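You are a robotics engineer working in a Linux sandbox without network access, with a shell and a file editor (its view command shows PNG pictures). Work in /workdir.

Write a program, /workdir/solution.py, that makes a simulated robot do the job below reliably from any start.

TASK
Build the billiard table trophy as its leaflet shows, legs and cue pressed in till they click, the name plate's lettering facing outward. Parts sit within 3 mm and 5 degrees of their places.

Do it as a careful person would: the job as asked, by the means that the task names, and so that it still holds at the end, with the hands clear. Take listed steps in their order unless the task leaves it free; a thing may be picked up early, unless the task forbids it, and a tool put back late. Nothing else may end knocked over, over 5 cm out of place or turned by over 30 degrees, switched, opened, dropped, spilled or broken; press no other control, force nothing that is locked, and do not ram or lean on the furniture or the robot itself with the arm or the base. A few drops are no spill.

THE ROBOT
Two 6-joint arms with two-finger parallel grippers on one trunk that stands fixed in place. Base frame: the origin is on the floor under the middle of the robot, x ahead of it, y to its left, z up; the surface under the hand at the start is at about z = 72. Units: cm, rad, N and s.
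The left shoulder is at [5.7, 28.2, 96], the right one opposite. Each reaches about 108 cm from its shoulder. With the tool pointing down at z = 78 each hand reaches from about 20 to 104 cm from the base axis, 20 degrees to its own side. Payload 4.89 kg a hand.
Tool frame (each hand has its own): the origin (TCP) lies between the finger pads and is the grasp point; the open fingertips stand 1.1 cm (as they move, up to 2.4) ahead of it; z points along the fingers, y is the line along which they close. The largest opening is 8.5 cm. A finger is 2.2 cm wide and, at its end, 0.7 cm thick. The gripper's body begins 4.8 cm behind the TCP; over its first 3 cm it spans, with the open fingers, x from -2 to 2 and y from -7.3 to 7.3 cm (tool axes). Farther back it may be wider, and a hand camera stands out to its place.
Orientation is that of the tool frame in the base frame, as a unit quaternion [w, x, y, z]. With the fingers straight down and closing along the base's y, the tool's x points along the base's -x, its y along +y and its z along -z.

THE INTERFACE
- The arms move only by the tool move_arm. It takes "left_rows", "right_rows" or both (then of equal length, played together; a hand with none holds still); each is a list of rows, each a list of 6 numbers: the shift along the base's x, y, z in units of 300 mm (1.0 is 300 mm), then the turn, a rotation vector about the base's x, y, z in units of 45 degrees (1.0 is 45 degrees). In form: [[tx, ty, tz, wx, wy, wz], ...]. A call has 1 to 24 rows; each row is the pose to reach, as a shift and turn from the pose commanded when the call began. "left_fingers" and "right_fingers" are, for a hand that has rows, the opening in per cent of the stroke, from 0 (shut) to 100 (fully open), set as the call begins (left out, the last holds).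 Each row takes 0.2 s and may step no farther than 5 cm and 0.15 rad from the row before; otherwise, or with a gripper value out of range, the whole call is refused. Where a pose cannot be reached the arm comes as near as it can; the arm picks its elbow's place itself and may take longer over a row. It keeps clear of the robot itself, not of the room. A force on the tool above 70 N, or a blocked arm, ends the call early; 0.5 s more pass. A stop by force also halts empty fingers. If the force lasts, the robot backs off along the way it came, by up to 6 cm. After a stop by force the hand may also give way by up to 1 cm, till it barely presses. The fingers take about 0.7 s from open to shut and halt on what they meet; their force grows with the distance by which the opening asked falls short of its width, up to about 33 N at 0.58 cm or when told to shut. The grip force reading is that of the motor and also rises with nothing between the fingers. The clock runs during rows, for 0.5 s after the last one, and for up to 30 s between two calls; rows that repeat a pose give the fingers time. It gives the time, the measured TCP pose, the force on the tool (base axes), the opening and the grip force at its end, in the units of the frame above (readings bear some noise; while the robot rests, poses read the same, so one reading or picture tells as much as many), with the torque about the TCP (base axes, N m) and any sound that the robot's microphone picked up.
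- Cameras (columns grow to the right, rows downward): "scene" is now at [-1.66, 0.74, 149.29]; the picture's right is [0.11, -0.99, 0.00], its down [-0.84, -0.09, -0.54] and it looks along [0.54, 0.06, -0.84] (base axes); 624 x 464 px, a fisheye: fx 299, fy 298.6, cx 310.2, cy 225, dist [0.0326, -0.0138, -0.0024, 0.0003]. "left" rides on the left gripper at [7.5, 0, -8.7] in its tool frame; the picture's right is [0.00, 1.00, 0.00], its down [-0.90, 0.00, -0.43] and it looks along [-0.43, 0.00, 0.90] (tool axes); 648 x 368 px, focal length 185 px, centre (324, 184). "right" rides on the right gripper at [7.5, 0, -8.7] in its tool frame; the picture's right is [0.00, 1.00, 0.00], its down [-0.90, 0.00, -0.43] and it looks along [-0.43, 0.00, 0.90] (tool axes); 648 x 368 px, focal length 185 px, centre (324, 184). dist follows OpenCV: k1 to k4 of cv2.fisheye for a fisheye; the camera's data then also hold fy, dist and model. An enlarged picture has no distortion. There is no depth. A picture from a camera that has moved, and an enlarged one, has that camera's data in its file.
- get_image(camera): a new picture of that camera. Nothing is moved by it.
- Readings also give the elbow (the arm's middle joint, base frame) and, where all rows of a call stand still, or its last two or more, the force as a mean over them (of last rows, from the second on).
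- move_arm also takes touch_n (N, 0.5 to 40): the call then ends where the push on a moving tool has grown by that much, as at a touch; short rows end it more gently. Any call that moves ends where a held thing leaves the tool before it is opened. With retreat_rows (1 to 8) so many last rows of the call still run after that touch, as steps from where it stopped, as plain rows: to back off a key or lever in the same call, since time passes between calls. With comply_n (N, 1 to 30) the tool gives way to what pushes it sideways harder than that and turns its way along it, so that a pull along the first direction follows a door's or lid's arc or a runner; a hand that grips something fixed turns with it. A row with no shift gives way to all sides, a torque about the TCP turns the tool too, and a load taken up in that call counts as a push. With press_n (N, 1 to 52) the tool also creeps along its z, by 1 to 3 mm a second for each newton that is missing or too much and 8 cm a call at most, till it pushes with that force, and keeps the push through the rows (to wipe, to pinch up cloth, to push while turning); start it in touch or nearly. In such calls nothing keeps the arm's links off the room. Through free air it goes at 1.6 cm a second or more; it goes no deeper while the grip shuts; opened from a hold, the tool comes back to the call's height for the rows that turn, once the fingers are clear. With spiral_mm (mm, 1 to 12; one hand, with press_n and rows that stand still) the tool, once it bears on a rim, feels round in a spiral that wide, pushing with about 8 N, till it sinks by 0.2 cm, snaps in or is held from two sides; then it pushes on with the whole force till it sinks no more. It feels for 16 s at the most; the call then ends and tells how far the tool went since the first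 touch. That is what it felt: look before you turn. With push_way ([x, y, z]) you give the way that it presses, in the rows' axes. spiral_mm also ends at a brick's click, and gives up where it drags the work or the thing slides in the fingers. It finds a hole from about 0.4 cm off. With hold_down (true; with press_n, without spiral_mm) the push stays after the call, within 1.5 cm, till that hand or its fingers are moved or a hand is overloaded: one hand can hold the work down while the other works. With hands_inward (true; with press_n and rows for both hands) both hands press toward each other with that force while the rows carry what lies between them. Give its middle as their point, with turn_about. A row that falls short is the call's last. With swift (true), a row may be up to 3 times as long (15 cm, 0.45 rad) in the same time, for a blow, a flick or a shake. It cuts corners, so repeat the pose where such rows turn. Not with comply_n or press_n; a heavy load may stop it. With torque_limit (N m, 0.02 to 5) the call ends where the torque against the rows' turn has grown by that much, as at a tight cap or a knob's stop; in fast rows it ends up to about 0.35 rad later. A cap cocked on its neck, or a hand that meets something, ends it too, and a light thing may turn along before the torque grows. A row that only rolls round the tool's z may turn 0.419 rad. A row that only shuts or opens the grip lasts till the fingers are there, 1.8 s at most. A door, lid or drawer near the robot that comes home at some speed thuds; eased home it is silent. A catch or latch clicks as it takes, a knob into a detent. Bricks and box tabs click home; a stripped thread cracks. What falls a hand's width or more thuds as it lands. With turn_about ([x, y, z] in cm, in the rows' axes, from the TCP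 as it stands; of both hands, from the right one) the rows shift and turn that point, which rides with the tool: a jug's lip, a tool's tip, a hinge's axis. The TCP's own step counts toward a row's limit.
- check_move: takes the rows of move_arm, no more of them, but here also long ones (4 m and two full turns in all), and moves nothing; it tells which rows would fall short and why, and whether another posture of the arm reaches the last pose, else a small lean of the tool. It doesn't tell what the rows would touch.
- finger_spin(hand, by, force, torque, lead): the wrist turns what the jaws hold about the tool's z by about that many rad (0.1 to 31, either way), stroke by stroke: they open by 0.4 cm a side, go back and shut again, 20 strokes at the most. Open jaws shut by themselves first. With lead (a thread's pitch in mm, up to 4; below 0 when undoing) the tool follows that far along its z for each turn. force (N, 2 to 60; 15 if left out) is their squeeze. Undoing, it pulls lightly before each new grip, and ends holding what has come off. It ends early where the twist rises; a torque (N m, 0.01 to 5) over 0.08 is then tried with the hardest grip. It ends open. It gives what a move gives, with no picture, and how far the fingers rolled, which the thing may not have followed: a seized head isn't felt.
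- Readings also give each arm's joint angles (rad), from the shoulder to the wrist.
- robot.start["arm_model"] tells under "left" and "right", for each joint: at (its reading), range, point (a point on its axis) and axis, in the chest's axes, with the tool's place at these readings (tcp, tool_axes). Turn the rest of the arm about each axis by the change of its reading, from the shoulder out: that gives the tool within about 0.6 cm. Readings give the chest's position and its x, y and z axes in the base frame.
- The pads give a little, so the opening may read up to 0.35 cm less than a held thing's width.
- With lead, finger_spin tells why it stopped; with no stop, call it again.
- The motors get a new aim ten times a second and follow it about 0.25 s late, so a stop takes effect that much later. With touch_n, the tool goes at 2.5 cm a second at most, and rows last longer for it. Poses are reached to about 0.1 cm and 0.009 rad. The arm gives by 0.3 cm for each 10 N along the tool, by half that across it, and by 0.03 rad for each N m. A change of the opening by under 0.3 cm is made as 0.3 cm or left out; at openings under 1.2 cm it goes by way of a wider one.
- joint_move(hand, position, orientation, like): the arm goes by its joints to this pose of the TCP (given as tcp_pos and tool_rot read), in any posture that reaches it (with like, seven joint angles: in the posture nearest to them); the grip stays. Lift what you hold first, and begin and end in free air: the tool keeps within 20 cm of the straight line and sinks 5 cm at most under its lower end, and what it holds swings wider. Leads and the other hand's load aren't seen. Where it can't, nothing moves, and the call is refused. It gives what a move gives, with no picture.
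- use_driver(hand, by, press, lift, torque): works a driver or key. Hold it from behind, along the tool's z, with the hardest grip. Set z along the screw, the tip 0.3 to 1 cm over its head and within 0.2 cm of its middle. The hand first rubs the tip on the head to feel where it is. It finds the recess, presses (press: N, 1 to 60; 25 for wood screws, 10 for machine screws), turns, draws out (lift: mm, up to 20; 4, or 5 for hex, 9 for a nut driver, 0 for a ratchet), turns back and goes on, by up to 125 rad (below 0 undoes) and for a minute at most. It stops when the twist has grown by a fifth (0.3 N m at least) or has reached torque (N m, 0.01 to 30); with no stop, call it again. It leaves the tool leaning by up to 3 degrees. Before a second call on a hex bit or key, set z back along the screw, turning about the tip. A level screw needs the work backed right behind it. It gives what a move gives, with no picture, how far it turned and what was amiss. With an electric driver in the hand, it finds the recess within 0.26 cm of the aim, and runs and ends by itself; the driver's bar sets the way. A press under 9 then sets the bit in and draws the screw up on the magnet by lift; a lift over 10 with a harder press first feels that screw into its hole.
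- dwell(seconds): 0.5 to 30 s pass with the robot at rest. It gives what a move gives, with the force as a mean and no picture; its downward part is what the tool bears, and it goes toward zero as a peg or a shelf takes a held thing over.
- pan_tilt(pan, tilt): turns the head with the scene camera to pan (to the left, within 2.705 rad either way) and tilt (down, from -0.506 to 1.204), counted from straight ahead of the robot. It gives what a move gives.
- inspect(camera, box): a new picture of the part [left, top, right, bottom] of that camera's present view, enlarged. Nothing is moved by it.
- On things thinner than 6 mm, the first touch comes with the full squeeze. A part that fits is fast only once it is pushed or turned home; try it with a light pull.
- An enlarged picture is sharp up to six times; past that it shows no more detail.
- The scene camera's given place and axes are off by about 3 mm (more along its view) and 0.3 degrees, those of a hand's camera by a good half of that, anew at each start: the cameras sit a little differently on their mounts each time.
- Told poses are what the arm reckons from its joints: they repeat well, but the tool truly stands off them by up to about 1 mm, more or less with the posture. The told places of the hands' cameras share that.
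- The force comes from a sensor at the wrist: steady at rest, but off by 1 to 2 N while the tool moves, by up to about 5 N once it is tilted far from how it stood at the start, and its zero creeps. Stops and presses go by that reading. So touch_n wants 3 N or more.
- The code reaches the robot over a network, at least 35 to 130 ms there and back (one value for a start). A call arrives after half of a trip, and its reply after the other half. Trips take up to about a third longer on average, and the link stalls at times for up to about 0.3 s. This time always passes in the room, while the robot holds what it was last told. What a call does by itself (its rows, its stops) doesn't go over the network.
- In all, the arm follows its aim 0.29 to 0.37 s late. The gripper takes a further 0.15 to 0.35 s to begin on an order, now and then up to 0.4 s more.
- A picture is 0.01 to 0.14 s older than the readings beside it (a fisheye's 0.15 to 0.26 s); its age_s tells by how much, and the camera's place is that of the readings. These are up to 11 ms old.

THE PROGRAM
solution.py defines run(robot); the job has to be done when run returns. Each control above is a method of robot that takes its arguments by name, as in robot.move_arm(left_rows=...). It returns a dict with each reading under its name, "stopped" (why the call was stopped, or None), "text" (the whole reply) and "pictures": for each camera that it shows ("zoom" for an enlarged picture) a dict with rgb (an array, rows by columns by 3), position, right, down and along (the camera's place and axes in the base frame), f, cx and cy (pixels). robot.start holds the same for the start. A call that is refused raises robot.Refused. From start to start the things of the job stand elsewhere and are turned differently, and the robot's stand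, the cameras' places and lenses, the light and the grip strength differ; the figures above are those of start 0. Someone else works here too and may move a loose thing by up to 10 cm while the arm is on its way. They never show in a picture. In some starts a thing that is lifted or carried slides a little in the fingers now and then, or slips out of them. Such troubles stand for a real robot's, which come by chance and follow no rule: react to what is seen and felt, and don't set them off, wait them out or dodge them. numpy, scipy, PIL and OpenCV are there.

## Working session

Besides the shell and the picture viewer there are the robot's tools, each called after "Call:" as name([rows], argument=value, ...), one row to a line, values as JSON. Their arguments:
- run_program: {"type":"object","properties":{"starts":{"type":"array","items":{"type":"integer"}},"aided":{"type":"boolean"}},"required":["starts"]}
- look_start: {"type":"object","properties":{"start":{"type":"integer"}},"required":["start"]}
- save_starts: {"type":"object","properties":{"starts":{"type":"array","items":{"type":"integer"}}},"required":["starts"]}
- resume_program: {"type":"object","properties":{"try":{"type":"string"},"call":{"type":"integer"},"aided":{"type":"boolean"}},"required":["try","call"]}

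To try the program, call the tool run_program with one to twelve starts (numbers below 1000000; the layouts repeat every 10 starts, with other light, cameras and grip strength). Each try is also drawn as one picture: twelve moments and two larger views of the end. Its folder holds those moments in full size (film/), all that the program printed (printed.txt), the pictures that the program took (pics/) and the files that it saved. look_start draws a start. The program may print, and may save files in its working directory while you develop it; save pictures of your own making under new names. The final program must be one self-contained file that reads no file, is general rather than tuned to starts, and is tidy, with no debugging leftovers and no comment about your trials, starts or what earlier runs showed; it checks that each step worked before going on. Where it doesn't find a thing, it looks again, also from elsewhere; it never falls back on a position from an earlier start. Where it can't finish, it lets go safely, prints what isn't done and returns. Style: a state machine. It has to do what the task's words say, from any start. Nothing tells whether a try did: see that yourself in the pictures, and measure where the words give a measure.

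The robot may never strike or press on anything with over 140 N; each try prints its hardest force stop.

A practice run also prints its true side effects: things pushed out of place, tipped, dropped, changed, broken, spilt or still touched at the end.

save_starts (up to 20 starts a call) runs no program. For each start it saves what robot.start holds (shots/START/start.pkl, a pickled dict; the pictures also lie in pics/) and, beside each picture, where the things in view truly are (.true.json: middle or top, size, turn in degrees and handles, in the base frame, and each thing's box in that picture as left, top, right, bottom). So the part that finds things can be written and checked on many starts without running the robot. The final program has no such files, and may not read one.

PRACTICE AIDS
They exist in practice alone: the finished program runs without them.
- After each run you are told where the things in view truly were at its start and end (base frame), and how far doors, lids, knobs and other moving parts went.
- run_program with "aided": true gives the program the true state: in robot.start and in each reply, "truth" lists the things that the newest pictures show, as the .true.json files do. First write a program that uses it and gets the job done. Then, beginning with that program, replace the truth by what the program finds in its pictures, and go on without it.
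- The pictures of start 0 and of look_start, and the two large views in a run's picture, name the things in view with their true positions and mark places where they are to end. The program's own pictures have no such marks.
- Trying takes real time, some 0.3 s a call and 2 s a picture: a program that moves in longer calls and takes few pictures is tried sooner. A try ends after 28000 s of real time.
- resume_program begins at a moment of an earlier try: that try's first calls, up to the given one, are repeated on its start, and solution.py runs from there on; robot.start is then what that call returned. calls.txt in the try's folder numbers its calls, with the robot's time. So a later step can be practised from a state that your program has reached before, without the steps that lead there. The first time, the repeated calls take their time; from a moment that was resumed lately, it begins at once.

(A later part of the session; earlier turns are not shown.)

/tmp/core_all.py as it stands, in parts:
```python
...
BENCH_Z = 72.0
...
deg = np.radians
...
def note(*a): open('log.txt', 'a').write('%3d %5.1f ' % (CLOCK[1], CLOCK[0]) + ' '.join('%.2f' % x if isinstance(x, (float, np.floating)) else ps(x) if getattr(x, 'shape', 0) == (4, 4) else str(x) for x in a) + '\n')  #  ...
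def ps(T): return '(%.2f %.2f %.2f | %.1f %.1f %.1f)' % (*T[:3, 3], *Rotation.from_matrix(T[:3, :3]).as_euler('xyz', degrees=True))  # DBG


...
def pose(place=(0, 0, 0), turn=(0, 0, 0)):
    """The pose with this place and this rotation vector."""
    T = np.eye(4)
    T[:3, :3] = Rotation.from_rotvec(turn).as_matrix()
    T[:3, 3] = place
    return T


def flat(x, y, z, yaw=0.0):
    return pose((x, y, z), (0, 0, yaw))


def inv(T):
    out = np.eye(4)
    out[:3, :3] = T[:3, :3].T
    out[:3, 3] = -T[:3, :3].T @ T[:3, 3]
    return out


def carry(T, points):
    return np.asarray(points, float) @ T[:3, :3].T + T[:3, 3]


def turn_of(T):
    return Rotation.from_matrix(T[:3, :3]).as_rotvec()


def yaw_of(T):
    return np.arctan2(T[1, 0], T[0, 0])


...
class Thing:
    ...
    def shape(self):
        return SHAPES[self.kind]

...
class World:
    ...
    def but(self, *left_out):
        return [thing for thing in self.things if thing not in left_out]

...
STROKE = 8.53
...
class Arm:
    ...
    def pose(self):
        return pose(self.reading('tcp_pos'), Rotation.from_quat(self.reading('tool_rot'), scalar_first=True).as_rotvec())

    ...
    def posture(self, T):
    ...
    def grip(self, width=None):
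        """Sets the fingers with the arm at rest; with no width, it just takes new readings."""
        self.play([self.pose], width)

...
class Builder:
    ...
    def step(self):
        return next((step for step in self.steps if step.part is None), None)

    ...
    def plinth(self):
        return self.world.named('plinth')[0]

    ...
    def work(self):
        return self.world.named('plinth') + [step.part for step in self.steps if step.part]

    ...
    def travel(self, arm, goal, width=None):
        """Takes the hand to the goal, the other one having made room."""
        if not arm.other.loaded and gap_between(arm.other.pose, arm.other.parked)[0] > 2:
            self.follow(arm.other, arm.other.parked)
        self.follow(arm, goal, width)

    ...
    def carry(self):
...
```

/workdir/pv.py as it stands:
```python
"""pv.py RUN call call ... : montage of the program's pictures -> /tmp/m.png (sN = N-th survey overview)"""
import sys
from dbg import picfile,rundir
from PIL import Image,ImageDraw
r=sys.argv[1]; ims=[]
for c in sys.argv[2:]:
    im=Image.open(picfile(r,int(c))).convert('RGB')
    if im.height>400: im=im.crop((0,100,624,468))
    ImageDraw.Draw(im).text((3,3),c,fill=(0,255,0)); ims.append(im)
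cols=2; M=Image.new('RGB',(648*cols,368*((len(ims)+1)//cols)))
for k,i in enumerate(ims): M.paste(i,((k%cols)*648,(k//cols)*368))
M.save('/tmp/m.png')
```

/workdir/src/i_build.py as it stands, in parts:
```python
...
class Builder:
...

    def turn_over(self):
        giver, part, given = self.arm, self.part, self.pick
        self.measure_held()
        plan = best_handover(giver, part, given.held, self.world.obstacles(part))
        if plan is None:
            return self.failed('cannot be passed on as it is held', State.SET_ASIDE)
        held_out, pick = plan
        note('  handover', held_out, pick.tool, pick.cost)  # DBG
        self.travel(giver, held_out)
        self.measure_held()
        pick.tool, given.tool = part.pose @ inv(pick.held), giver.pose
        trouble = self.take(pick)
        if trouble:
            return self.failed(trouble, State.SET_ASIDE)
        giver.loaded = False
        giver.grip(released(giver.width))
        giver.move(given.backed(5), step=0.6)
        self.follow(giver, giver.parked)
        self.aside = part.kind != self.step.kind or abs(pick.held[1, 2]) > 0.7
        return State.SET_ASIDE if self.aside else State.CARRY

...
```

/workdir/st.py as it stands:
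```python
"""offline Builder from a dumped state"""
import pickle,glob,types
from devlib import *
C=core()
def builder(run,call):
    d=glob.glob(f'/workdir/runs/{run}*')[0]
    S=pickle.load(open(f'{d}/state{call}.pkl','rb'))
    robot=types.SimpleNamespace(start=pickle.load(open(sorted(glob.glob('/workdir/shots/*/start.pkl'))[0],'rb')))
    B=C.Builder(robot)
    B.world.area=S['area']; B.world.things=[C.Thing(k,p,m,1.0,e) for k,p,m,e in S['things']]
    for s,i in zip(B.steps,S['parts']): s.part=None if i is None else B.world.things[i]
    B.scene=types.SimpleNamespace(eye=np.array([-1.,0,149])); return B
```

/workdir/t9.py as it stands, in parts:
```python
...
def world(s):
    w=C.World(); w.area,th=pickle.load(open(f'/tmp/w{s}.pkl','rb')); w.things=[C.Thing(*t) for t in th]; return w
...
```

```bash
cd /workdir; cut -c1-220 runs/022_start21/log.txt | sed -n 1,50p; cat /tmp/c.txt; python3 pv.py 022_start21 $(awk '$4=="inspect"{print $1}' runs/022_start21/calls.txt | sed -n '14,17p')
```

```text
325 503.5 == CHOOSE front beam
325 503.5 !! not found
325 503.5 == SURVEY 
336 511.5    bem(53 -3 73)88
336 511.5 == CHOOSE front beam
336 511.5   pick right beam (52.62 -7.11 74.75 | -180.0 0.1 104.4) cost 0.41
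336 511.5 !! the beam has to be moved first
336 511.5 == APPROACH 
339 521.9   near beam (50.87 -3.37 72.92 | 90.0 -0.0 104.5) merit 0.84 moved [ 0.02  0.08 -0.03] free 0.84 [ 0.02 -0.05  0.04]
339 521.9   pick (52.65 -7.04 74.72 | 180.0 -0.0 104.5) cost 0.41 open 2.50 None
339 521.9 == GRASP 
346 530.9   there 0.75 0.68 [-0.    0.08  0.03]
347 532.2   down (-0.01 0.04 -0.02 | 0.4 -0.3 -0.5) width 1.59 1.60 39.90 [1.0, -1.4, 0.4]
348 534.3 == TURN_OVER 
349 534.3   held 0 [0.82 0.82 0.8 ] (-0.02 -0.02 0.01 | -0.1 0.5 0.2)
349 534.3   handover (52.40 -3.75 80.53 | 135.1 0.5 149.8) (50.28 0.48 80.56 | 135.0 0.0 -30.0) 0.00
351 537.9   held 0 [0.84 0.85 0.85] (0.04 0.00 -0.03 | 0.1 0.0 0.0)
356 549.6   there 0.78 0.67 [-0.09  0.11 -0.03]
357 550.9   down (0.02 -0.03 0.01 | -0.1 0.1 -0.1) width 1.81 1.80 39.60 [-0.3, 0.2, 1.2]
360 559.8 == CARRY 
361 559.8   held 0 [0.75 0.74 0.75] (-0.12 -0.06 0.04 | 0.1 0.0 0.3)
361 559.8   place (64.26 5.03 81.36 | 180.0 0.0 87.6) drop 0 cost 0.19
363 570.5 == ALIGN 
364 570.5   held 0 [0.9 0.9 0.9] (0.12 0.01 -0.01 | 0.1 -0.1 -0.0)
365 570.5   work q 0.94 moved (-0.05 -0.02 -0.02 | -0.0 0.0 -0.1)
369 575.8   aligned [ 0.03  0.02  1.55 -0.    0.02  1.49]
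369 575.8 == INSERT 
370 578.3   insert 4.00 left 0.06 [ 0.01  0.03  0.01 -0.    0.03  0.06] [0.7, 0.3, 0.8]
371 578.3   held 0 [0.81 0.81 0.81] (-0.03 0.02 -0.03 | 0.1 0.2 0.1)
372 578.3   work q 0.94 moved (0.01 0.01 0.01 | -0.0 0.0 -0.0)
372 578.3   gauged [ 0.02  0.01  0.05 -0.    0.01  0.06]
372 578.3 == RELEASE 
374 582.8 == CHECK 
377 584.5   work q 0.94 moved (-0.05 -0.01 -0.03 | 0.0 0.0 0.0)
377 584.5   placed (-0.02 0.02 0.03 | 0.0 0.3 -0.0) merit 0.92 [0.03 0.02 0.06 0.02 0.02 0.  ]
377 584.5 == CHOOSE left slate
010_start0 37s lost [('yed', (61, 47), 78)] new []
012_start3 32s lost [] new []
016_start0 30s lost [] new []
016_start2 35s lost [] new []
017_start7 35s lost [] new []
018_start5 28s lost [] new []
018_start7 33s lost [] new []
020_start13 35s lost [] new []
020_start15 26s lost [] new []
020_start17 35s lost [] new []
020_start19 29s lost [] new []
021_start21 37s lost [] new []
021_start23 41s lost [] new []
021_start30 42s lost [] new []Traceback (most recent call last):
  File "/workdir/pv.py", line 7, in <module>
    im=Image.open(picfile(r,int(c))).convert('RGB')
                  ~~~~~~~^^^^^^^^^^
  File "/workdir/dbg.py", line 16, in picfile
    return fs[ids.index(call)-len(ids)]
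           ~~^^^^^^^^^^^^^^^^^^^^^^^^^^
IndexError: list index out of range
```

```bash
cd /workdir; cat > faults/drop.py <<'E'
# practice only: lets go of parts in awkward poses.  _args[2:] = stepname,x,y,z,yaw,roll,pitch ...  (x,y in the plinth's frame if P is put before x)
def _install(B,specs):
    queue=[s.split(',') for s in specs]
    def wrap(name):
        real=getattr(B,name)
        def state():
            q=next((q for q in queue if q[0]==B.step.name.replace(' ','_')),None)
            if q is None: return real()
            queue.remove(q); arm,part=B.arm,B.part
            rel=q[1].startswith('P'); x,y,z,yaw,roll,pitch=[float(v.lstrip('P')) for v in q[1:]]
            now=arm.pose@B.pick.held
            ways=[]
            for flip in (0,np.pi):
                R=flat(0,0,0,deg(yaw)+flip-yaw_of(now))@pose(turn=turn_of(now))
                T=pose(turn=deg(pitch)*R[:3,:3]@Y*(abs(R[2,1])<.7)+deg(pitch)*R[:3,:3]@Z*(abs(R[2,1])>=.7))@R@pose(turn=(deg(roll),0,0))@pose(-part.shape.middle)
                P=carry(B.plinth.pose,(x,y,0)) if rel else np.array([x,y,0])
                T=pose((P[0],P[1],BENCH_Z+z))@T
                ways.append(T@inv(B.pick.held))
            tool=min(ways,key=lambda T:abs(arm.posture(T).spin)+max(0,arm.posture(T).stretch-78))
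            B.travel(arm,tool); note('  FAULT',q,arm.pose@B.pick.held)
            arm.grip(min(arm.width+2.5,STROKE))
        setattr(B,name,state)
    wrap('carry'); wrap('turn_over')
_install(B,_args[2:])
E
grep "CHOOSE" runs/021_start30/log.txt | tail -12; python3 - <<'E'
import st,glob
B=st.builder('021_start30',[int(l.split()[0]) for l in open('/workdir/runs/021_start30/log.txt') if 'CHOOSE left rail' in l][0])
for t in B.world.but(*B.work[1:]): print(t.kind,st.C.ps(t.pose))
E
```

```text
281 481.6 == CHOOSE right slate
312 532.5 == CHOOSE middle slate
342 579.3 == CHOOSE left rail
369 618.9 == CHOOSE right rail
398 663.6 == CHOOSE rear rail
424 700.4 == CHOOSE front rail
451 739.3 == CHOOSE white ball
479 794.8 == CHOOSE red ball
508 842.5 == CHOOSE yellow ball
538 894.3 == CHOOSE cue
570 949.0 == CHOOSE name plate
601 997.9 == CHOOSE 
plinth (69.44 10.65 71.94 | -0.3 0.1 -89.2)
holder (72.97 33.68 71.97 | 0.1 0.1 -90.0)
leaflet (95.25 10.21 71.81 | 0.1 -0.3 -90.7)
leaflet (94.91 77.05 72.04 | -0.0 0.5 -89.2)
score board (85.86 56.96 71.96 | -0.4 0.3 76.4)
bar (74.81 53.32 71.89 | -0.1 -0.3 90.1)
abacus (70.08 76.33 71.98 | -0.2 0.0 -89.8)
long rail (75.41 -16.22 71.98 | 0.0 -0.1 72.5)
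long rail (83.41 -15.62 71.97 | 0.0 0.0 96.1)
short rail (64.78 -10.22 72.02 | 0.0 -0.0 -72.1)
short rail (89.47 -15.38 72.02 | 0.0 -0.1 -81.9)
nut (67.88 53.34 72.01 | 0.0 0.0 -0.1)
nut (67.88 46.58 72.00 | 0.0 -0.0 0.0)
yellow bead (61.23 59.81 72.02 | 0.0 -0.0 -0.4)
red bead (61.29 53.19 71.98 | -0.0 0.0 0.0)
yellow bead (61.01 46.23 72.03 | 0.0 -0.0 0.0)
nut (67.95 60.05 72.00 | 0.0 -0.0 -0.0)
white ball (56.26 18.33 73.11 | 0.0 0.0 -0.2)
red ball (87.50 47.20 73.08 | -0.0 -0.0 -0.0)
yellow ball (76.01 29.51 74.90 | -0.0 -0.0 0.0)
cue (84.93 38.71 72.69 | 0.4 0.1 -90.2)
plate (79.61 32.39 72.43 | 0.4 0.0 -90.1)
```

```bash
cd /workdir; echo "021_start30 342 9 drop left_rail,50,-8,3.8,20,62,0 right_rail,52,0,3.8,-20,62,0 rear_rail,P-4,-11,5.5,0,0,0 front_rail,P0,1,13,70,0,0 white_ball,P3,3,12,0,0,0 red_ball,55,-10,7,0,0,0 cue,52,0,9,0,20,0 name_plate,52,10,4,30,55,0" > resume.txt; cat resume.txt
```

```text
021_start30 342 9 drop left_rail,50,-8,3.8,20,62,0 right_rail,52,0,3.8,-20,62,0 rear_rail,P-4,-11,5.5,0,0,0 front_rail,P0,1,13,70,0,0 white_ball,P3,3,12,0,0,0 red_ball,55,-10,7,0,0,0 cue,52,0,9,0,20,0 name_plate,52,10,4,30,55,0
```

Call:
resume_program(try="021_start30", call=342)

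```text
start 30: the program ran to its end; ended at 1806 s after 784 calls; force stops 0; side effects: none; picture: runs/023_start30/film.png
truly, at the start (base frame, cm): marble trophy plinth middle [69.5, 10.7, 73.3], turned -89.0 degrees; pinned trophy beam middle [50.9, -12.8, 73.9], turned 172.0 degrees; end slate middle [85.8, 18.6, 72.4], turned -85.0 degrees; short cushion rail middle [89.7, -15.3, 72.7], turned -171.0 degrees; long cushion rail middle [83.2, -15.6, 72.7], turned -84.0 degrees; pinned trophy beam middle [51.3, -0.5, 73.9], turned 47.0 degrees; end slate middle [85.1, -0.7, 72.4], turned -91.0 degrees; short cushion rail middle [65.1, -10.2, 72.7], turned -162.0 degrees; long cushion rail middle [75.2, -16.2, 72.7], turned -108.0 degrees; middle slate middle [85.0, 9.7, 72.4], turned -90.0 degrees; white trophy ball middle [56.3, 18.4, 73.1], turned 32.0 degrees; red trophy ball middle [87.3, 47.1, 73.1], turned -170.0 degrees; yellow trophy ball middle [75.9, 29.5, 74.9], turned -114.0 degrees; brass name plate middle [79.8, 32.5, 74.3], turned -90.0 degrees; turned trophy leg middle [64.4, 42.7, 73.1], turned 62.0 degrees; turned trophy leg middle [49.3, 32.4, 73.1], turned 145.0 degrees
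truly, at the end (base frame, cm): marble trophy plinth middle [69.5, 10.7, 73.3], turned -89.0 degrees; pinned trophy beam middle [66.5, 10.6, 80.5], turned -89.0 degrees; end slate middle [70.9, 16.7, 80.6], turned 92.0 degrees; short cushion rail middle [71.1, 2.7, 81.8], turned -89.0 degrees; long cushion rail middle [75.1, 10.8, 81.8], turned -89.0 degrees; pinned trophy beam middle [75.3, 10.8, 80.5], turned 91.0 degrees; end slate middle [71.0, 4.7, 80.6], turned -89.0 degrees; short cushion rail middle [70.8, 18.7, 81.8], turned 92.0 degrees; long cushion rail middle [66.7, 10.6, 81.8], turned 91.0 degrees; middle slate middle [70.9, 10.7, 80.6], turned -88.0 degrees; white trophy ball middle [72.4, 15.7, 81.9], turned 28.0 degrees; red trophy ball middle [70.9, 10.7, 81.9], turned 146.0 degrees; yellow trophy ball middle [69.6, 5.6, 81.9], turned -18.0 degrees; brass name plate middle [63.0, 10.5, 75.1], turned -89.0 degrees; turned trophy leg middle [66.6, 4.0, 76.5], turned 169.0 degrees; turned trophy leg middle [75.2, 17.4, 76.5], turned 173.0 degrees
left rail: it moved in the fingers
left rail: slipped out of the fingers
right rail: it moved in the fingers
right rail: slipped out of the fingers
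rear rail: it moved in the fingers
rear rail: slipped out of the fingers
front rail: the long rail has to be moved first
front rail: no grip
front rail: no grip
front rail: it has been moved
front rail: it has been moved
front rail: no grip
front rail: not where it was
front rail: the long rail has to be moved first
front rail: no grip
front rail: not where it was
front rail: not found
front rail: the long rail has to be moved first
front rail: it moved in the fingers
front rail: slipped out of the fingers
white ball: it moved in the fingers
white ball: slipped out of the fingers
red ball: it moved in the fingers
red ball: slipped out of the fingers
cue: it moved in the fingers
cue: slipped out of the fingers
cue: not found
name plate: the arm was stopped on its way
The trophy is built.
```

```bash
cd /workdir; grep -v "work q\|aligned\|insert\|gauged\|== \(ALIGN\|INSERT\|RELEASE\|CHECK\|CARRY\|GRASP\|APPROACH\)\|held 0\|near nut\|bead" runs/023_start30/log.txt | cut -c1-190 | sed -n 1,175p
```

```text
343 580.7 == CHOOSE left rail
343 580.7   pick left short rail (64.97 -10.16 74.70 | -180.0 -0.0 -72.1) cost 0.73
346 585.5   near short rail (64.85 -10.29 72.00 | -0.0 -0.1 -71.6) merit 0.71 moved [ 0.06 -0.07 -0.02] free 0.72 [ 0.   -0.02  0.03]
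346 585.5   pick (65.03 -10.22 74.69 | 180.0 -0.1 -71.6) cost 0.73 open 2.86 None
350 591.9   there 0.83 1.00 [ 0.01 -0.01 -0.02]
351 593.5   down (-0.01 -0.01 -0.01 | -0.1 -0.0 0.4) width 2.01 1.96 25.40 [0.6, -0.1, 0.4]
355 604.7   FAULT ['left_rail', '50', '-8', '3.8', '20', '62', '0'] (50.24 -8.49 75.33 | 61.9 0.0 -159.7)
356 606.3 !! it moved in the fingers
356 606.3 == RECOVER 
358 609.9 !! slipped out of the fingers
358 609.9 == SEARCH 
358 609.9   vantage [50.03 -8.   72.  ] right (51.86 -7.19 86.00 | -180.0 0.0 -156.3)
369 620.0   found short rail (50.44 -8.61 72.01 | -0.1 -0.1 -154.6) 0.76
369 620.0 == CHOOSE left rail
369 620.0   pick left short rail (50.53 -8.79 74.70 | 179.9 -0.1 -154.6) cost 0.70
373 637.0   near short rail (50.49 -8.64 72.00 | -0.0 -0.3 -154.9) merit 0.79 moved [ 0.05 -0.04 -0.01] free 0.79 [-0.03 -0.01  0.06]
373 637.0   pick (50.58 -8.82 74.71 | 180.0 -0.3 -154.9) cost 0.70 open 2.86 None
377 643.3   there 0.68 1.00 [ 0.01 -0.01 -0.02]
378 644.9   down (-0.03 -0.02 -0.02 | -0.3 -0.3 0.0) width 2.01 1.96 26.10 [0.9, -0.5, 0.4]
380 647.1   place (70.79 18.67 83.79 | 179.4 -0.2 -179.1) drop 0 cost 0.03
394 667.3   placed (0.03 0.01 0.07 | 0.1 -0.7 0.4) merit 0.82 [-0.03  0.01  0.01 -0.02 -0.04  0.12]
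394 667.3 == CHOOSE right rail
394 667.3   pick right short rail (89.67 -15.35 74.71 | 180.0 0.1 98.1) cost 0.83
398 677.9   near short rail (89.48 -15.29 72.03 | -0.0 0.2 -81.7) merit 0.80 moved [0.01 0.09 0.01] free 0.79 [-0.01  0.03  0.1 ]
398 677.9   pick (89.68 -15.27 74.72 | -180.0 -0.2 98.3) cost 0.85 open 2.86 None
404 686.6   there 0.73 1.00 [-0.   -0.01 -0.01]
405 688.4   down (0.05 0.01 0.03 | -0.0 -0.2 -0.3) width 2.01 1.96 25.70 [-0.7, 0.6, 0.0]
408 698.1   FAULT ['right_rail', '52', '0', '3.8', '-20', '62', '0'] (52.20 0.45 75.30 | 62.0 0.2 -20.0)
409 699.5 !! it moved in the fingers
409 699.5 == RECOVER 
411 703.0 !! slipped out of the fingers
411 703.0 == SEARCH 
411 703.0   vantage [51.99  0.01 72.  ] left (53.72 -0.99 86.00 | 180.0 0.0 150.0)
422 713.1   found short rail (52.35 0.87 72.01 | 0.0 0.2 -19.4) 0.76
422 713.1 == CHOOSE right rail
422 713.1   pick left short rail (52.42 1.05 74.70 | 180.0 -0.2 160.6) cost 0.54
425 722.7   near short rail (52.32 0.83 71.98 | 0.0 0.4 -19.3) merit 0.79 moved [-0.02 -0.04 -0.03] free 0.78 [-0.02  0.01  0.05]
425 722.7   pick (52.41 1.01 74.72 | 180.0 -0.4 160.7) cost 0.54 open 2.86 None
432 732.7   there 0.66 1.00 [-0.02 -0.    0.04]
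433 734.3   down (-0.01 -0.05 0.00 | -0.2 -0.3 -0.2) width 2.01 1.96 26.00 [0.8, -0.3, 0.7]
435 736.5   place (70.95 2.67 83.72 | 179.8 0.1 -179.1) drop 0 cost 0.06
451 757.7   placed (0.02 0.03 0.06 | -0.3 0.7 -0.3) merit 0.80 [0.02 0.05 0.11 0.02 0.01 0.  ]
451 757.7 == CHOOSE rear rail
451 757.7   pick right long rail (75.14 -16.43 74.86 | -180.0 -12.1 72.5) cost 0.99
455 768.7   near long rail (75.37 -16.24 71.99 | 0.0 -0.2 72.5) merit 0.90 moved [-0.04 -0.02  0.01] free 0.90 [-0.01 -0.    0.03]
455 768.7   pick (75.10 -16.45 74.88 | -180.0 -12.2 72.5) cost 0.98 open 3.06 None
462 778.8   there 0.87 0.77 [ 0.01 -0.    0.01]
463 780.4   down (0.01 0.02 -0.01 | -0.2 -0.1 -0.3) width 2.21 2.16 25.50 [0.3, -1.2, 0.1]
464 782.6   route 3 top 92.53 lack 1.23 (58.69 14.45 79.70 | 179.8 -12.3 -180.0)
467 794.1   FAULT ['rear_rail', 'P-4', '-11', '5.5', '0', '0', '0'] (58.42 14.71 76.97 | -0.4 0.1 -179.9)
468 796.1 !! it moved in the fingers
468 796.1 == RECOVER 
470 799.5 !! slipped out of the fingers
470 799.5 == SEARCH 
470 799.5   vantage [58.41 14.51 72.  ] left (60.35 14.00 86.00 | 180.0 0.0 165.4)
482 810.9   found long rail (59.22 14.07 76.14 | -113.8 -24.5 -0.4) 0.48
482 810.9 == CHOOSE rear rail
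482 810.9   pick right long rail (83.21 -15.93 74.86 | -180.0 -12.0 96.1) cost 1.00
486 838.6   near long rail (83.38 -15.63 72.01 | 0.0 -0.0 96.1) merit 0.83 moved [-0.    0.    0.04] free 0.86 [-0.04 -0.01  0.03]
486 838.6   pick (83.21 -15.92 74.87 | -180.0 -12.0 96.1) cost 1.00 open 3.06 None
493 848.6   there 0.82 0.77 [ 0.01 -0.02  0.01]
494 850.2   down (-0.04 -0.01 -0.08 | 0.3 -0.1 0.1) width 2.21 2.16 25.60 [0.5, -0.5, -0.7]
496 852.4   place (75.19 10.37 83.99 | -179.6 -11.8 91.0) drop 0 cost 0.33
512 874.2   placed (-0.00 -0.01 0.04 | -0.3 -0.3 0.2) merit 0.87 [ 0.04 -0.01 -0.01 -0.02 -0.01  0.08]
512 874.2 == CHOOSE front rail
512 874.2   pick left long rail (62.15 15.58 79.37 | -156.2 24.5 179.6) cost 0.61
512 874.2 !! the long rail has to be moved first
517 886.1   near long rail (59.32 14.10 76.14 | -113.8 -24.4 -3.3) merit 0.28 moved [ 0.13  0.02 -0.  ] free 0.51 [-0.35 -0.78  0.16]
517 886.1   near white ball (56.28 18.43 73.11 | 0.0 0.0 -0.1) merit 0.81 moved [ 0.02  0.1  -0.  ]
517 886.1   pick (54.82 15.20 76.06 | -154.2 24.3 175.2) cost 0.51 open 2.30 None
523 895.8   short (-0.41 0.00 -0.91 | -0.0 -0.0 0.1)
524 898.0 !! no grip
527 899.1   near long rail (58.48 13.65 76.36 | -115.8 -24.1 -5.5) merit 0.43 moved [-0.47  0.3   0.04] free 0.61 [-0.43  0.57  0.91]
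527 899.1   near white ball (56.24 18.44 73.11 | 0.0 -0.0 -0.2) merit 0.56 moved [-0.04  0.01 -0.  ]
527 899.1   pick (60.95 15.55 80.31 | -152.5 29.5 177.8) cost 0.34 open 2.30 None
534 909.5   there 0.44 0.84 [-0.01 -0.09  0.07]
535 911.3   down (-0.22 0.00 -0.85 | -0.1 -0.7 -0.0) width 0.07 1.40 18.30 [-8.9, 7.8, 14.4]
536 914.2   short (-0.17 -0.05 -1.06 | 0.1 -0.7 -0.0)
537 916.4 !! no grip
540 917.6   near long rail (58.04 14.04 77.34 | -117.8 -29.4 1.3) merit 0.48 moved [-0.02 -0.17  0.07] free 0.49 [-0.26  0.07  0.02]
540 917.6   near white ball (56.26 18.46 73.11 | 0.0 0.0 1.3) merit 0.78 moved [0.02 0.02 0.  ]
540 917.6   pick (53.31 15.45 76.26 | -141.2 49.7 -161.7) cost 1.45 open 2.30 None
547 928.5   there 0.37 0.92 [-0.54 -0.31  0.08]
547 928.5   short (-0.03 0.02 -0.10 | -0.2 -0.4 -0.1)
548 930.8 !! it has been moved
551 932.0   near long rail (57.90 13.35 77.30 | -118.0 -29.5 1.7) merit 0.63 moved [-0.15 -0.69 -0.04] free 0.61 [-0.02 -0.11 -0.08]
551 932.0   pick (60.07 14.96 80.17 | -140.8 49.7 -161.2) cost 1.68 open 2.30 None
557 941.4   there 0.65 0.83 [ 0.4  -0.28 -0.17]
557 941.4   short (0.03 0.05 -0.02 | -0.0 -0.1 0.1)
558 944.0 !! it has been moved
561 945.2   near long rail (57.59 13.42 77.39 | -118.0 -29.7 1.8) merit 0.67 moved [-0.31  0.06  0.09] free 0.66 [-0.17 -0.02 -0.14]
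561 945.2   pick (53.18 14.76 76.40 | 147.7 -40.1 9.2) cost 1.90 open 2.30 None
569 961.2   there 0.49 0.82 [-0.27  0.02 -0.04]
570 963.0   down (0.07 0.05 -0.11 | -0.0 0.3 0.1) width 0.00 1.40 21.20 [0.2, -0.7, 4.1]
571 964.4   short (0.01 0.00 -0.05 | -0.0 0.3 0.1)
572 966.6 !! no grip
575 967.8   near long rail (57.98 12.59 77.32 | -118.2 -29.7 7.3) merit 0.30 moved [ 0.33 -0.81 -0.07] free 0.31 [0.06 0.85 0.25]
575 967.8 !! not where it was
575 967.8 == SEARCH 
575 967.8   vantage [57.83 13.95 72.  ] left (59.75 13.42 86.00 | 180.0 0.0 164.7)
586 976.1   found long rail (62.95 12.92 76.31 | -96.1 0.5 4.8) 0.53
586 976.1 == CHOOSE front rail
586 976.1   pick left long rail (58.91 13.43 77.68 | -173.9 -0.5 -175.2) cost 0.63
586 976.1 !! the long rail has to be moved first
589 1000.0   near long rail (62.97 13.01 76.33 | -96.1 0.5 5.9) merit 0.35 moved [0.01 0.09 0.02] free 0.31 [-0.36 -0.58  0.33]
589 1000.0   pick (58.92 13.45 77.70 | -173.9 -0.5 -174.1) cost 0.63 open 2.30 None
591 1003.7   short (0.00 0.01 -2.63 | 0.2 -0.2 -0.0)
592 1005.7 !! no grip
595 1006.9   near long rail (62.33 12.80 76.31 | -96.2 0.5 4.1) merit 0.31 moved [-0.61 -0.21 -0.02] free 0.32 [-0.41  0.02  0.49]
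595 1006.9 !! not where it was
595 1006.9 == SEARCH 
595 1006.9   vantage [62.89 13.68 72.  ] left (70.39 11.78 84.84 | 180.0 -25.0 165.7)
605 1010.6   doubt long rail (64.21 14.91 76.38 | -173.9 5.9 13.4) 0.32
605 1010.6   doubt long rail (60.24 14.69 75.63 | -96.9 14.6 -168.3) 0.31
605 1010.6   doubt long rail (59.88 14.13 76.85 | -165.7 -16.2 13.6) 0.29
605 1010.6   doubt long rail (62.27 14.40 75.88 | -90.0 0.0 17.7) 0.28
605 1010.6 == CHOOSE front rail
605 1010.6 !! not found
605 1010.6 == SURVEY 
616 1043.8    lol(62 14 75)76
616 1043.8 == CHOOSE front rail
616 1043.8   pick right long rail (57.78 13.30 77.28 | 179.9 -0.0 -170.1) cost 0.78
616 1043.8 !! the long rail has to be moved first
620 1082.2   near long rail (61.73 13.92 76.01 | 180.0 -0.0 7.8) merit 0.49 moved [ 0.04 -0.27  0.01] free 0.53 [ 0.01 -0.01  0.37]
620 1082.2   pick (57.79 13.18 77.28 | -180.0 0.0 -172.2) cost 0.78 open 3.06 None
627 1093.1   there 0.45 0.62 [ 0.08 -0.13  0.02]
628 1094.7   down (-0.00 0.05 -0.01 | -0.3 0.1 -0.1) width 2.21 2.16 26.10 [0.1, 0.3, 0.3]
629 1096.9 == TURN_OVER 
629 1096.9   route 3 top 98.05 lack 0.90 (69.10 6.91 86.99 | 179.8 -0.1 -110.0)
632 1106.5   FAULT ['front_rail', 'P0', '1', '13', '70', '0', '0'] (70.27 10.78 85.94 | -179.9 0.3 69.9)
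633 1108.5 !! it moved in the fingers
633 1108.5 == RECOVER 
635 1111.9 !! slipped out of the fingers
635 1111.9 == SEARCH 
635 1111.9   vantage [70.43 10.72 72.  ] left (69.29 12.36 86.00 | 180.0 0.0 -55.1)
646 1122.5   found long rail (69.26 8.74 81.77 | 0.3 -5.6 -111.8) 0.76
646 1122.5 == CHOOSE front rail
646 1122.5   pick left long rail (69.53 8.92 84.43 | 179.7 5.6 68.2) cost 0.51
650 1158.2   near long rail (69.28 8.77 81.82 | 0.3 -5.5 -111.8) merit 0.92 moved [0.02 0.02 0.05] free 0.92 [0.01 0.01 0.04]
650 1158.2   pick (69.55 8.94 84.49 | 179.7 5.5 68.2) cost 0.51 open 3.06 None
657 1168.5   there 0.90 0.84 [-0.02 -0.02  0.02]
658 1170.3   down (-0.01 -0.08 -0.01 | -0.1 -0.3 -0.3) width 2.21 2.16 26.50 [0.2, -0.9, 0.6]
660 1172.5   place (66.63 10.63 83.74 | -179.8 0.2 91.0) drop 0 cost 0.19
673 1188.6   placed (0.04 -0.01 -0.04 | -0.3 0.3 -0.2) merit 0.91 [ 0.03 -0.04 -0.   -0.03 -0.04 -0.08]
673 1188.6 == CHOOSE white ball
673 1188.6   pick left white ball (56.26 18.46 74.99 | 180.0 0.0 90.0) cost 3.64
676 1198.4   near white ball (56.29 18.40 73.11 | 0.0 0.0 1.5) merit 0.82 moved [ 0.03 -0.06 -0.  ]
676 1198.4   pick (56.29 18.40 74.99 | 180.0 0.0 90.0) cost 3.64 open 3.10 None
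683 1212.5   there 0.63 1.00 [ 0.01 -0.    0.  ]
684 1214.1   down (-0.02 -0.01 0.07 | 0.1 -0.1 0.2) width 2.21 2.20 26.20 [0.4, -0.9, 0.6]
687 1223.3   FAULT ['white_ball', 'P3', '3', '12', '0', '0', '0'] (72.53 7.70 83.97 | 0.0 0.0 -0.1)
688 1224.7 !! it moved in the fingers
688 1224.7 == RECOVER 
690 1228.1 !! slipped out of the fingers
690 1228.1 == SEARCH 
690 1228.1   vantage [72.49  7.71 72.  ] right (72.23 9.69 86.00 | 180.0 0.0 -82.5)
702 1239.9   found white ball (72.58 7.78 82.20 | 0.0 -0.0 -0.0) 0.77
702 1239.9 == CHOOSE white ball
702 1239.9   pick left white ball (72.18 7.78 84.07 | 180.0 0.0 180.0) cost 4.86
707 1260.3   near white ball (72.56 7.76 82.19 | 0.0 -0.0 0.1) merit 0.84 moved [-0.03 -0.02 -0.  ]
707 1260.3   pick (72.16 7.76 84.07 | 180.0 0.0 180.0) cost 4.86 open 3.10 None
711 1270.0   there 0.38 1.00 [ 0.   -0.04 -0.01]
712 1271.8   down (0.04 0.03 0.02 | -0.0 0.1 -0.2) width 2.21 2.20 25.70 [0.8, -0.6, 0.5]
714 1274.0   place (72.47 15.42 83.83 | 180.0 -20.0 -179.2) drop 0.55 cost 3.54
730 1293.8   placed (-0.01 0.13 0.00 | -0.0 0.0 0.0) merit 0.88 [0.13 0.01 0.  ]
730 1293.8 == CHOOSE red ball
730 1293.8   pick left red ball (87.68 47.02 74.95 | 180.0 12.0 -45.0) cost 1.46
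734 1302.1   near red ball (87.33 47.04 73.09 | -0.0 0.0 -0.1) merit 0.81 moved [-0.18 -0.16  0.  ]
734 1302.1   pick (87.54 46.91 74.95 | 180.0 12.0 -30.0) cost 1.55 open 3.10 None
741 1312.7   there 0.64 1.00 [ 0.02 -0.03  0.  ]
742 1314.3   down (0.01 0.02 0.04 | 0.0 0.3 -0.4) width 2.21 2.20 25.70 [0.5, -0.6, 0.6]
747 1333.3   FAULT ['red_ball', '55', '-10', '7', '0', '0', '0'] (55.03 -9.89 79.03 | -0.1 -0.6 -179.8)
748 1334.7 !! it moved in the fingers
748 1334.7 == RECOVER 
750 1338.1 !! slipped out of the fingers
```

```bash
cd /workdir; grep -v "work q\|aligned\|== \(ALIGN\|INSERT\|RELEASE\|CHECK\|CARRY\|GRASP\|APPROACH\)\|near nut\|bead" runs/023_start30/log.txt | cut -c1-190 | awk '$1>=750' | grep -v "held 0" | head -120; python3 at.py 023_start30 60 14 75 11 468 630 12
```

```text
750 1338.1 !! slipped out of the fingers
750 1338.1 == SEARCH 
750 1338.1   vantage [55.02 -9.96 72.  ] right (56.90 -9.28 86.00 | -180.0 0.0 -160.1)
761 1348.4   found red ball (55.12 -9.90 73.10 | 0.0 -0.0 0.2) 0.73
761 1348.4 == CHOOSE red ball
761 1348.4   pick right red ball (55.12 -9.90 74.97 | 180.0 0.0 90.0) cost 0.84
764 1354.5   near red ball (55.10 -9.92 73.09 | -0.0 0.0 0.2) merit 0.79 moved [-0.02 -0.02 -0.  ]
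764 1354.5   pick (55.10 -9.92 74.97 | 180.0 0.0 90.0) cost 0.84 open 3.10 None
771 1364.8   there 0.85 1.00 [ 0.05  0.01 -0.01]
772 1366.3   down (0.03 0.08 -0.02 | 0.4 -0.2 0.4) width 2.21 2.20 25.80 [-0.4, -0.6, 0.6]
774 1368.5   place (70.90 10.68 83.87 | -180.0 0.0 -134.3) drop 0.25 cost 0.54
784 1386.4   insert 4.00 left -0.02 [-0.02  0.06  0.23] [-0.3, -0.6, 0.8]
786 1386.4   gauged [-0.04  0.07  0.22]
791 1392.8   placed (0.01 -0.04 -0.00 | -0.0 -0.0 0.0) merit 0.82 [-0.04 -0.01 -0.  ]
791 1392.8 == CHOOSE yellow ball
791 1392.8   pick left yellow ball (76.01 29.51 76.77 | 180.0 0.0 135.0) cost 3.59
796 1409.0   near yellow ball (75.87 29.45 74.90 | -0.0 0.0 -0.5) merit 0.76 moved [-0.14 -0.06 -0.  ]
796 1409.0   pick (75.87 29.45 76.77 | 180.0 0.0 90.0) cost 3.59 open 3.10 None
802 1423.3   there 0.68 1.00 [ 0.02  0.02 -0.  ]
803 1425.0   down (-0.05 0.02 -0.02 | -0.1 -0.1 -0.4) width 2.21 2.20 25.60 [1.4, -1.0, 0.9]
805 1427.2   place (69.61 5.84 83.86 | -180.0 -0.0 -179.0) drop 0.55 cost 3.73
813 1441.4   insert 4.00 left -0.02 [-0.01 -0.04  0.53] [0.8, -1.0, -0.1]
815 1441.4   gauged [0.01 0.   0.54]
820 1447.9   placed (0.03 0.00 0.00 | -0.0 0.0 0.0) merit 0.91 [ 0.   -0.03  0.  ]
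820 1447.9 == CHOOSE cue
820 1447.9   pick left cue (84.85 38.69 82.84 | 179.6 0.0 135.0) cost 0.60
823 1452.6   near cue (84.79 38.68 72.64 | -0.1 0.1 -90.1) merit 0.68 moved [-0.07 -0.02 -0.05] free 0.72 [ 0.13 -0.13 -0.56]
823 1452.6   pick (84.81 38.67 82.79 | 179.9 -0.0 -150.0) cost 0.60 open 1.85 None
828 1464.8   there 0.81 0.72 [-0.04 -0.09 -0.07]
829 1466.3   down (0.02 0.02 -0.06 | 0.2 -0.1 -0.0) width 0.95 0.95 25.50 [0.6, -0.9, 0.5]
832 1476.9   FAULT ['cue', '52', '0', '9', '0', '20', '0'] (52.01 -2.46 74.25 | 19.8 0.1 179.9)
833 1478.5 !! it moved in the fingers
833 1478.5 == RECOVER 
835 1481.9 !! slipped out of the fingers
835 1481.9 == SEARCH 
835 1481.9   vantage [51.97 -0.02 72.  ] right (53.71 0.97 86.00 | -180.0 0.0 -150.0)
846 1492.0   doubt cue (51.66 0.22 72.74 | -179.8 87.9 -89.4) 0.35
846 1492.0   doubt cue (59.92 12.00 75.14 | 95.9 72.6 9.8) 0.14
846 1492.0   doubt cue (60.62 -3.06 74.54 | 78.2 74.6 169.7) 0.13
846 1492.0   doubt cue (60.88 2.07 74.02 | -72.8 71.9 19.0) 0.13
846 1492.0 == CHOOSE cue
846 1492.0 !! not found
846 1492.0 == SURVEY 
857 1503.1   doubt cue (51.58 0.21 72.77 | 180.0 88.0 -88.7) 0.34
857 1503.1   doubt cue (86.69 26.12 72.78 | -180.0 88.0 1.3) 0.32
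857 1503.1   doubt cue (66.83 25.93 73.79 | 105.5 72.3 103.8) 0.31
857 1503.1   doubt cue (71.13 26.02 72.79 | 180.0 88.0 -179.9) 0.29
857 1503.1    
857 1503.1 == CHOOSE cue
857 1503.1 == SEARCH 
857 1503.1   vantage [51.41  7.36 72.  ] left (53.24 6.55 86.00 | 180.0 0.0 156.2)
867 1518.7   doubt cue (60.18 15.92 74.66 | -7.6 86.9 -96.4) 0.14
867 1518.7   doubt cue (59.94 0.97 75.23 | -169.2 88.7 -82.1) 0.13
867 1518.7   doubt cue (60.38 12.51 74.58 | -19.2 88.3 -107.5) 0.12
867 1518.7   doubt cue (60.16 -1.94 74.96 | -150.8 88.5 -63.9) 0.12
867 1518.7 == CHOOSE cue
867 1518.7 == SEARCH 
867 1518.7   vantage [79.55 25.97 72.  ] left (81.55 25.89 86.00 | 180.0 0.0 178.0)
877 1526.2   doubt cue (79.57 26.24 72.17 | -78.0 38.1 97.9) 0.19
877 1526.2   doubt cue (85.14 26.31 72.80 | -180.0 88.0 1.5) 0.18
877 1526.2   doubt cue (80.10 26.34 72.80 | 180.0 88.0 1.4) 0.16
877 1526.2   doubt cue (67.13 26.38 72.45 | 83.7 41.8 84.3) 0.15
877 1526.2 == CHOOSE cue
877 1526.2 == SEARCH 
877 1526.2   vantage [73.95 25.81 72.  ] left (74.56 23.90 86.00 | -180.0 0.0 107.7)
887 1534.1   doubt cue (84.78 26.54 72.78 | 180.0 88.0 2.2) 0.16
887 1534.1 == CHOOSE cue
887 1534.1 == SEARCH 
887 1534.1   vantage [78.28 26.02 72.  ] left (79.03 27.88 86.00 | 180.0 0.0 -112.0)
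897 1542.9   doubt cue (69.08 25.88 74.10 | 108.2 71.9 106.9) 0.16
897 1542.9   doubt cue (71.93 26.10 72.78 | 180.0 88.0 179.1) 0.14
897 1542.9   doubt cue (68.96 26.16 72.79 | -180.0 88.0 178.6) 0.13
897 1542.9   doubt cue (71.76 25.59 74.88 | 118.4 70.3 118.9) 0.12
897 1542.9 == CHOOSE cue
897 1542.9 == SEARCH 
897 1542.9   vantage [79.    1.75 72.  ] left (80.88 1.08 86.00 | -180.0 0.0 160.4)
907 1551.2   doubt cue (76.68 14.26 75.51 | -179.9 88.0 93.4) 0.25
907 1551.2   doubt cue (77.17 0.65 74.66 | 87.1 72.8 177.2) 0.20
907 1551.2   doubt cue (91.86 8.96 72.79 | -180.0 88.0 94.5) 0.16
907 1551.2   doubt cue (91.76 -8.68 72.81 | 180.0 88.0 -95.1) 0.13
907 1551.2 == CHOOSE cue
907 1551.2 == SEARCH 
907 1551.2   vantage [79.  20.5 72. ] left (79.89 22.29 86.00 | -180.0 0.0 -116.3)
917 1558.3   doubt cue (70.83 26.09 72.81 | -180.0 88.0 178.8) 0.16
917 1558.3   doubt cue (66.93 26.16 72.80 | 180.0 88.0 178.5) 0.14
917 1558.3   doubt cue (59.42 26.12 72.81 | 180.0 87.9 179.0) 0.12
917 1558.3   doubt cue (76.73 25.75 73.36 | -81.2 72.9 96.9) 0.11
917 1558.3 == CHOOSE cue
917 1558.3 == SEARCH 
917 1558.3   vantage [98.    1.75 72.  ] left (88.60 6.93 86.00 | 180.0 0.0 -56.0)
927 1565.9   doubt cue (94.23 11.67 72.79 | -180.0 88.0 88.5) 0.12
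927 1565.9 == CHOOSE cue
927 1565.9 == SEARCH 
927 1565.9   vantage [98.  20.5 72. ] left (93.17 21.90 86.00 | 180.0 0.0 175.0)
937 1574.2   doubt cue (93.27 0.70 72.77 | -179.9 88.0 -91.0) 0.13
937 1574.2   doubt cue (92.22 10.52 72.83 | 180.0 88.0 -93.3) 0.12
937 1574.2   doubt cue (92.26 20.27 72.78 | 180.0 88.0 92.9) 0.11
937 1574.2 == CHOOSE cue
937 1574.2 == SEARCH 
937 1574.2   vantage [98. 58. 72.] left (93.99 57.58 86.00 | -180.0 0.0 -161.9)
947 1580.8   doubt cue (93.98 53.55 72.79 | -180.0 88.0 -88.4) 0.12
947 1580.8 == CHOOSE cue
947 1580.8 == SEARCH 
947 1580.8   vantage [ 98. -17.  72.] right (91.52 -17.30 86.00 | 180.0 0.0 -32.9)
958 1596.0   doubt cue (93.60 -26.36 72.79 | -180.0 88.0 3.0) 0.12
958 1596.0   doubt cue (96.79 -26.34 72.80 | -180.0 88.0 3.1) 0.12
958 1596.0   doubt cue (78.00 -26.56 72.80 | -180.0 88.0 178.5) 0.12
958 1596.0   doubt cue (106.38 -26.19 72.79 | -180.0 88.0 3.1) 0.11
958 1596.0 == CHOOSE cue
958 1596.0 == SEARCH 
958 1596.0   vantage [98.   39.25 72.  ] left (95.63 37.84 86.00 | 180.0 0.0 46.7)
969 1609.4   doubt cue (87.80 26.64 72.79 | -180.0 88.0 -86.0) 0.15
969 1609.4   doubt cue (96.73 31.90 72.76 | -180.0 88.0 176.0) 0.11
969 1609.4   doubt cue (87.98 40.26 72.80 | -179.9 88.1 86.0) 0.10
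969 1609.4   doubt cue (92.64 31.89 72.75 | -180.0 88.0 176.1) 0.10
969 1609.4 == CHOOSE cue
969 1609.4 == SEARCH 
969 1609.4   vantage [79. 58. 72.] left (80.36 56.53 88.00 | 180.0 0.0 132.7)
979 1617.8 == CHOOSE cue
979 1617.8 == SEARCH 
12
```

View /tmp/m.png

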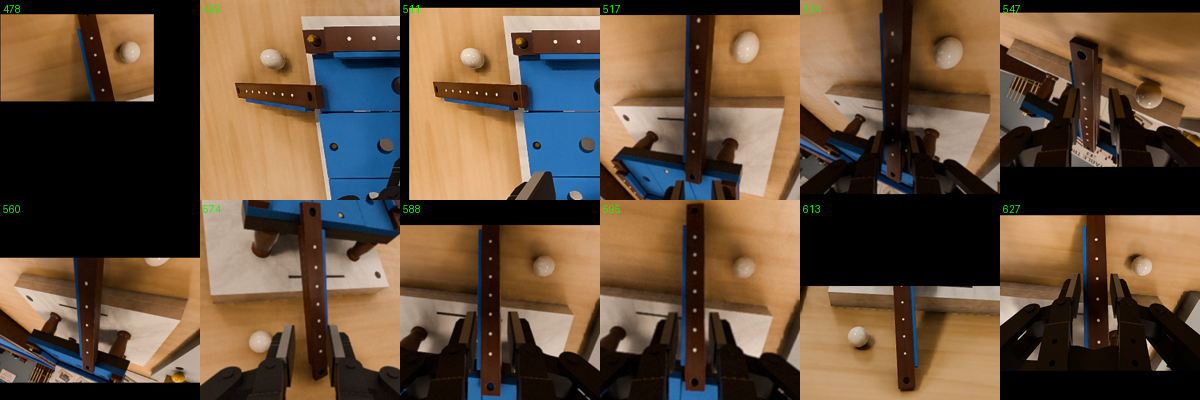

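```bash
cd /workdir; grep -v "work q\|aligned\|== \(ALIGN\|INSERT\|RELEASE\|CHECK\|GRASP\|APPROACH\|SEARCH\|CHOOSE cue\)\|near nut\|bead\|doubt cue\|review" runs/023_start30/log.txt | cut -c1-210 | awk '$1>=979' | head -70; python3 at.py 023_start30 51.5 6 72.6 10 836 1100 6
```

```text
979 1617.8   vantage [ 41. -17.  72.] right (42.91 -16.40 86.00 | 180.0 0.0 -162.6)
990 1630.0   vantage [ 60. -17.  72.] right (61.05 -18.70 86.00 | 180.0 0.0 121.8)
1000 1635.8   vantage [ 79. -17.  72.] right (79.38 -15.04 86.00 | -180.0 0.0 -101.1)
1010 1643.4   vantage [41.    1.75 72.  ] left (47.37 -2.62 83.84 | 180.0 -25.0 145.6)
1021 1656.9   vantage [60.    1.75 72.  ] right (61.77 2.69 86.00 | 180.0 0.0 -152.1)
1032 1670.5   vantage [41.  20.5 72. ] left (48.55 18.82 83.84 | 180.0 -25.0 167.5)
1043 1683.9   vantage [60.  20.5 72. ] left (61.98 20.21 86.00 | 180.0 0.0 171.6)
1053 1688.6   found cue (51.93 0.26 72.85 | 179.9 87.9 -88.6) 0.60
1053 1688.6   pick left cue (51.77 6.89 74.69 | -180.0 -45.0 -88.6) cost 0.85
1056 1698.2   near cue (51.97 0.18 72.74 | 179.9 88.0 -88.4) merit 0.36 moved [ 0.01 -0.09 -0.11] free 0.36 [ 0.   -0.02 -0.18]
1056 1698.2   pick (51.77 6.85 74.63 | 180.0 -45.0 -88.3) cost 0.84 open 2.02 None
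1063 1708.2   there 0.39 0.64 [-0.01 -0.03 -0.04]
1064 1709.8   down (0.01 0.01 0.02 | 0.0 -0.3 -0.4) width 1.12 1.12 25.90 [0.4, -1.1, 1.6]
1065 1712.0 == CARRY 
1066 1712.0   held 0 [0.45 0.46 0.46] (0.01 -0.09 0.00 | -0.4 0.2 0.5)
1067 1712.0   wide [0.2  0.26 0.34 0.38 0.42 0.42 0.33 0.26 0.19] (-0.18 0.09 0.22 | 0.6 4.4 -2.1)
1067 1712.0   place (61.63 1.27 79.98 | -179.1 46.9 151.4) drop 0 cost 0.48
1070 1720.1   held 0 [0.57 0.59 0.58] (0.03 0.09 0.09 | -0.1 -0.4 0.0)
1077 1730.2   insert 4.00 left 0.06 [0.06 0.01 0.06] [0.5, -2.1, 1.6]
1078 1730.2   held 0 [0.52 0.52 0.53] (0.02 0.05 -0.04 | 0.1 0.2 -0.2)
1079 1730.2   gauged [0.02 0.02 0.07]
1079 1730.2     push 80.09 0.00 1.12
1080 1732.7     push 80.06 9.10 1.12
1081 1734.7     HEARD snap
1081 1734.7     push 79.83 16.10 1.12
1087 1744.7   placed (0.03 0.03 -0.08 | -0.2 0.2 -0.0) merit 0.72 [ 0.03 -0.03 -0.08]
1087 1744.7 == CHOOSE name plate
1087 1744.7   pick left plate (79.90 32.43 75.51 | 179.9 12.4 179.9) cost 3.17
1091 1750.7   near plate (79.84 32.44 72.11 | 0.4 0.1 -89.8) merit 0.72 moved [ 0.    0.01 -0.17] free 0.73 [-0.01  0.   -0.04]
1091 1750.7   lettering (2.5, 3.5) 0.14
1091 1750.7   pick (79.90 32.44 75.34 | 179.9 12.4 -179.9) cost 3.17 open 8.53 None
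1095 1757.5   there 0.75 0.58 [0.03 0.   0.2 ]
1096 1759.9   down (0.04 0.03 0.02 | 0.3 0.1 -0.1) width 7.99 8.00 25.50 [-0.1, -0.7, 0.4]
1097 1762.1 == CARRY 
1100 1771.7 !! the arm was stopped on its way
1100 1771.7 == RECOVER 
1102 1775.1 == CARRY 
1103 1775.1   held 0 [0.79 0.83 0.82] (-0.09 0.03 -0.15 | -0.1 0.8 0.4)
1103 1775.1   place (63.05 10.53 76.22 | 180.0 12.6 -178.7) drop 0 cost 0.09
1105 1781.2   held 1 [0.84 0.92 0.92] (0.05 -0.03 -0.11 | -0.2 -1.3 -0.1)
1112 1791.6   insert 4.00 left 0.00 [ 0.03 -0.   -0.    0.01 -0.    0.  ] [0.1, -0.7, 0.9]
1113 1791.6   held 2 [0.5  0.5  0.72] (0.16 0.00 0.41 | 0.0 14.9 0.1)
1114 1791.6   gauged [-0.62  0.04 -0.3  -0.66  0.04 -0.27]
1119 1797.3   placed (0.00 -0.03 -0.11 | -0.0 0.1 -0.1) merit 0.75 [-0.02 -0.   -0.11 -0.03 -0.   -0.12]
1119 1797.3   lettering (2.5, 3.5) 0.17
1119 1797.3 == CHOOSE 
1119 1797.3 == REVIEW 
6
```

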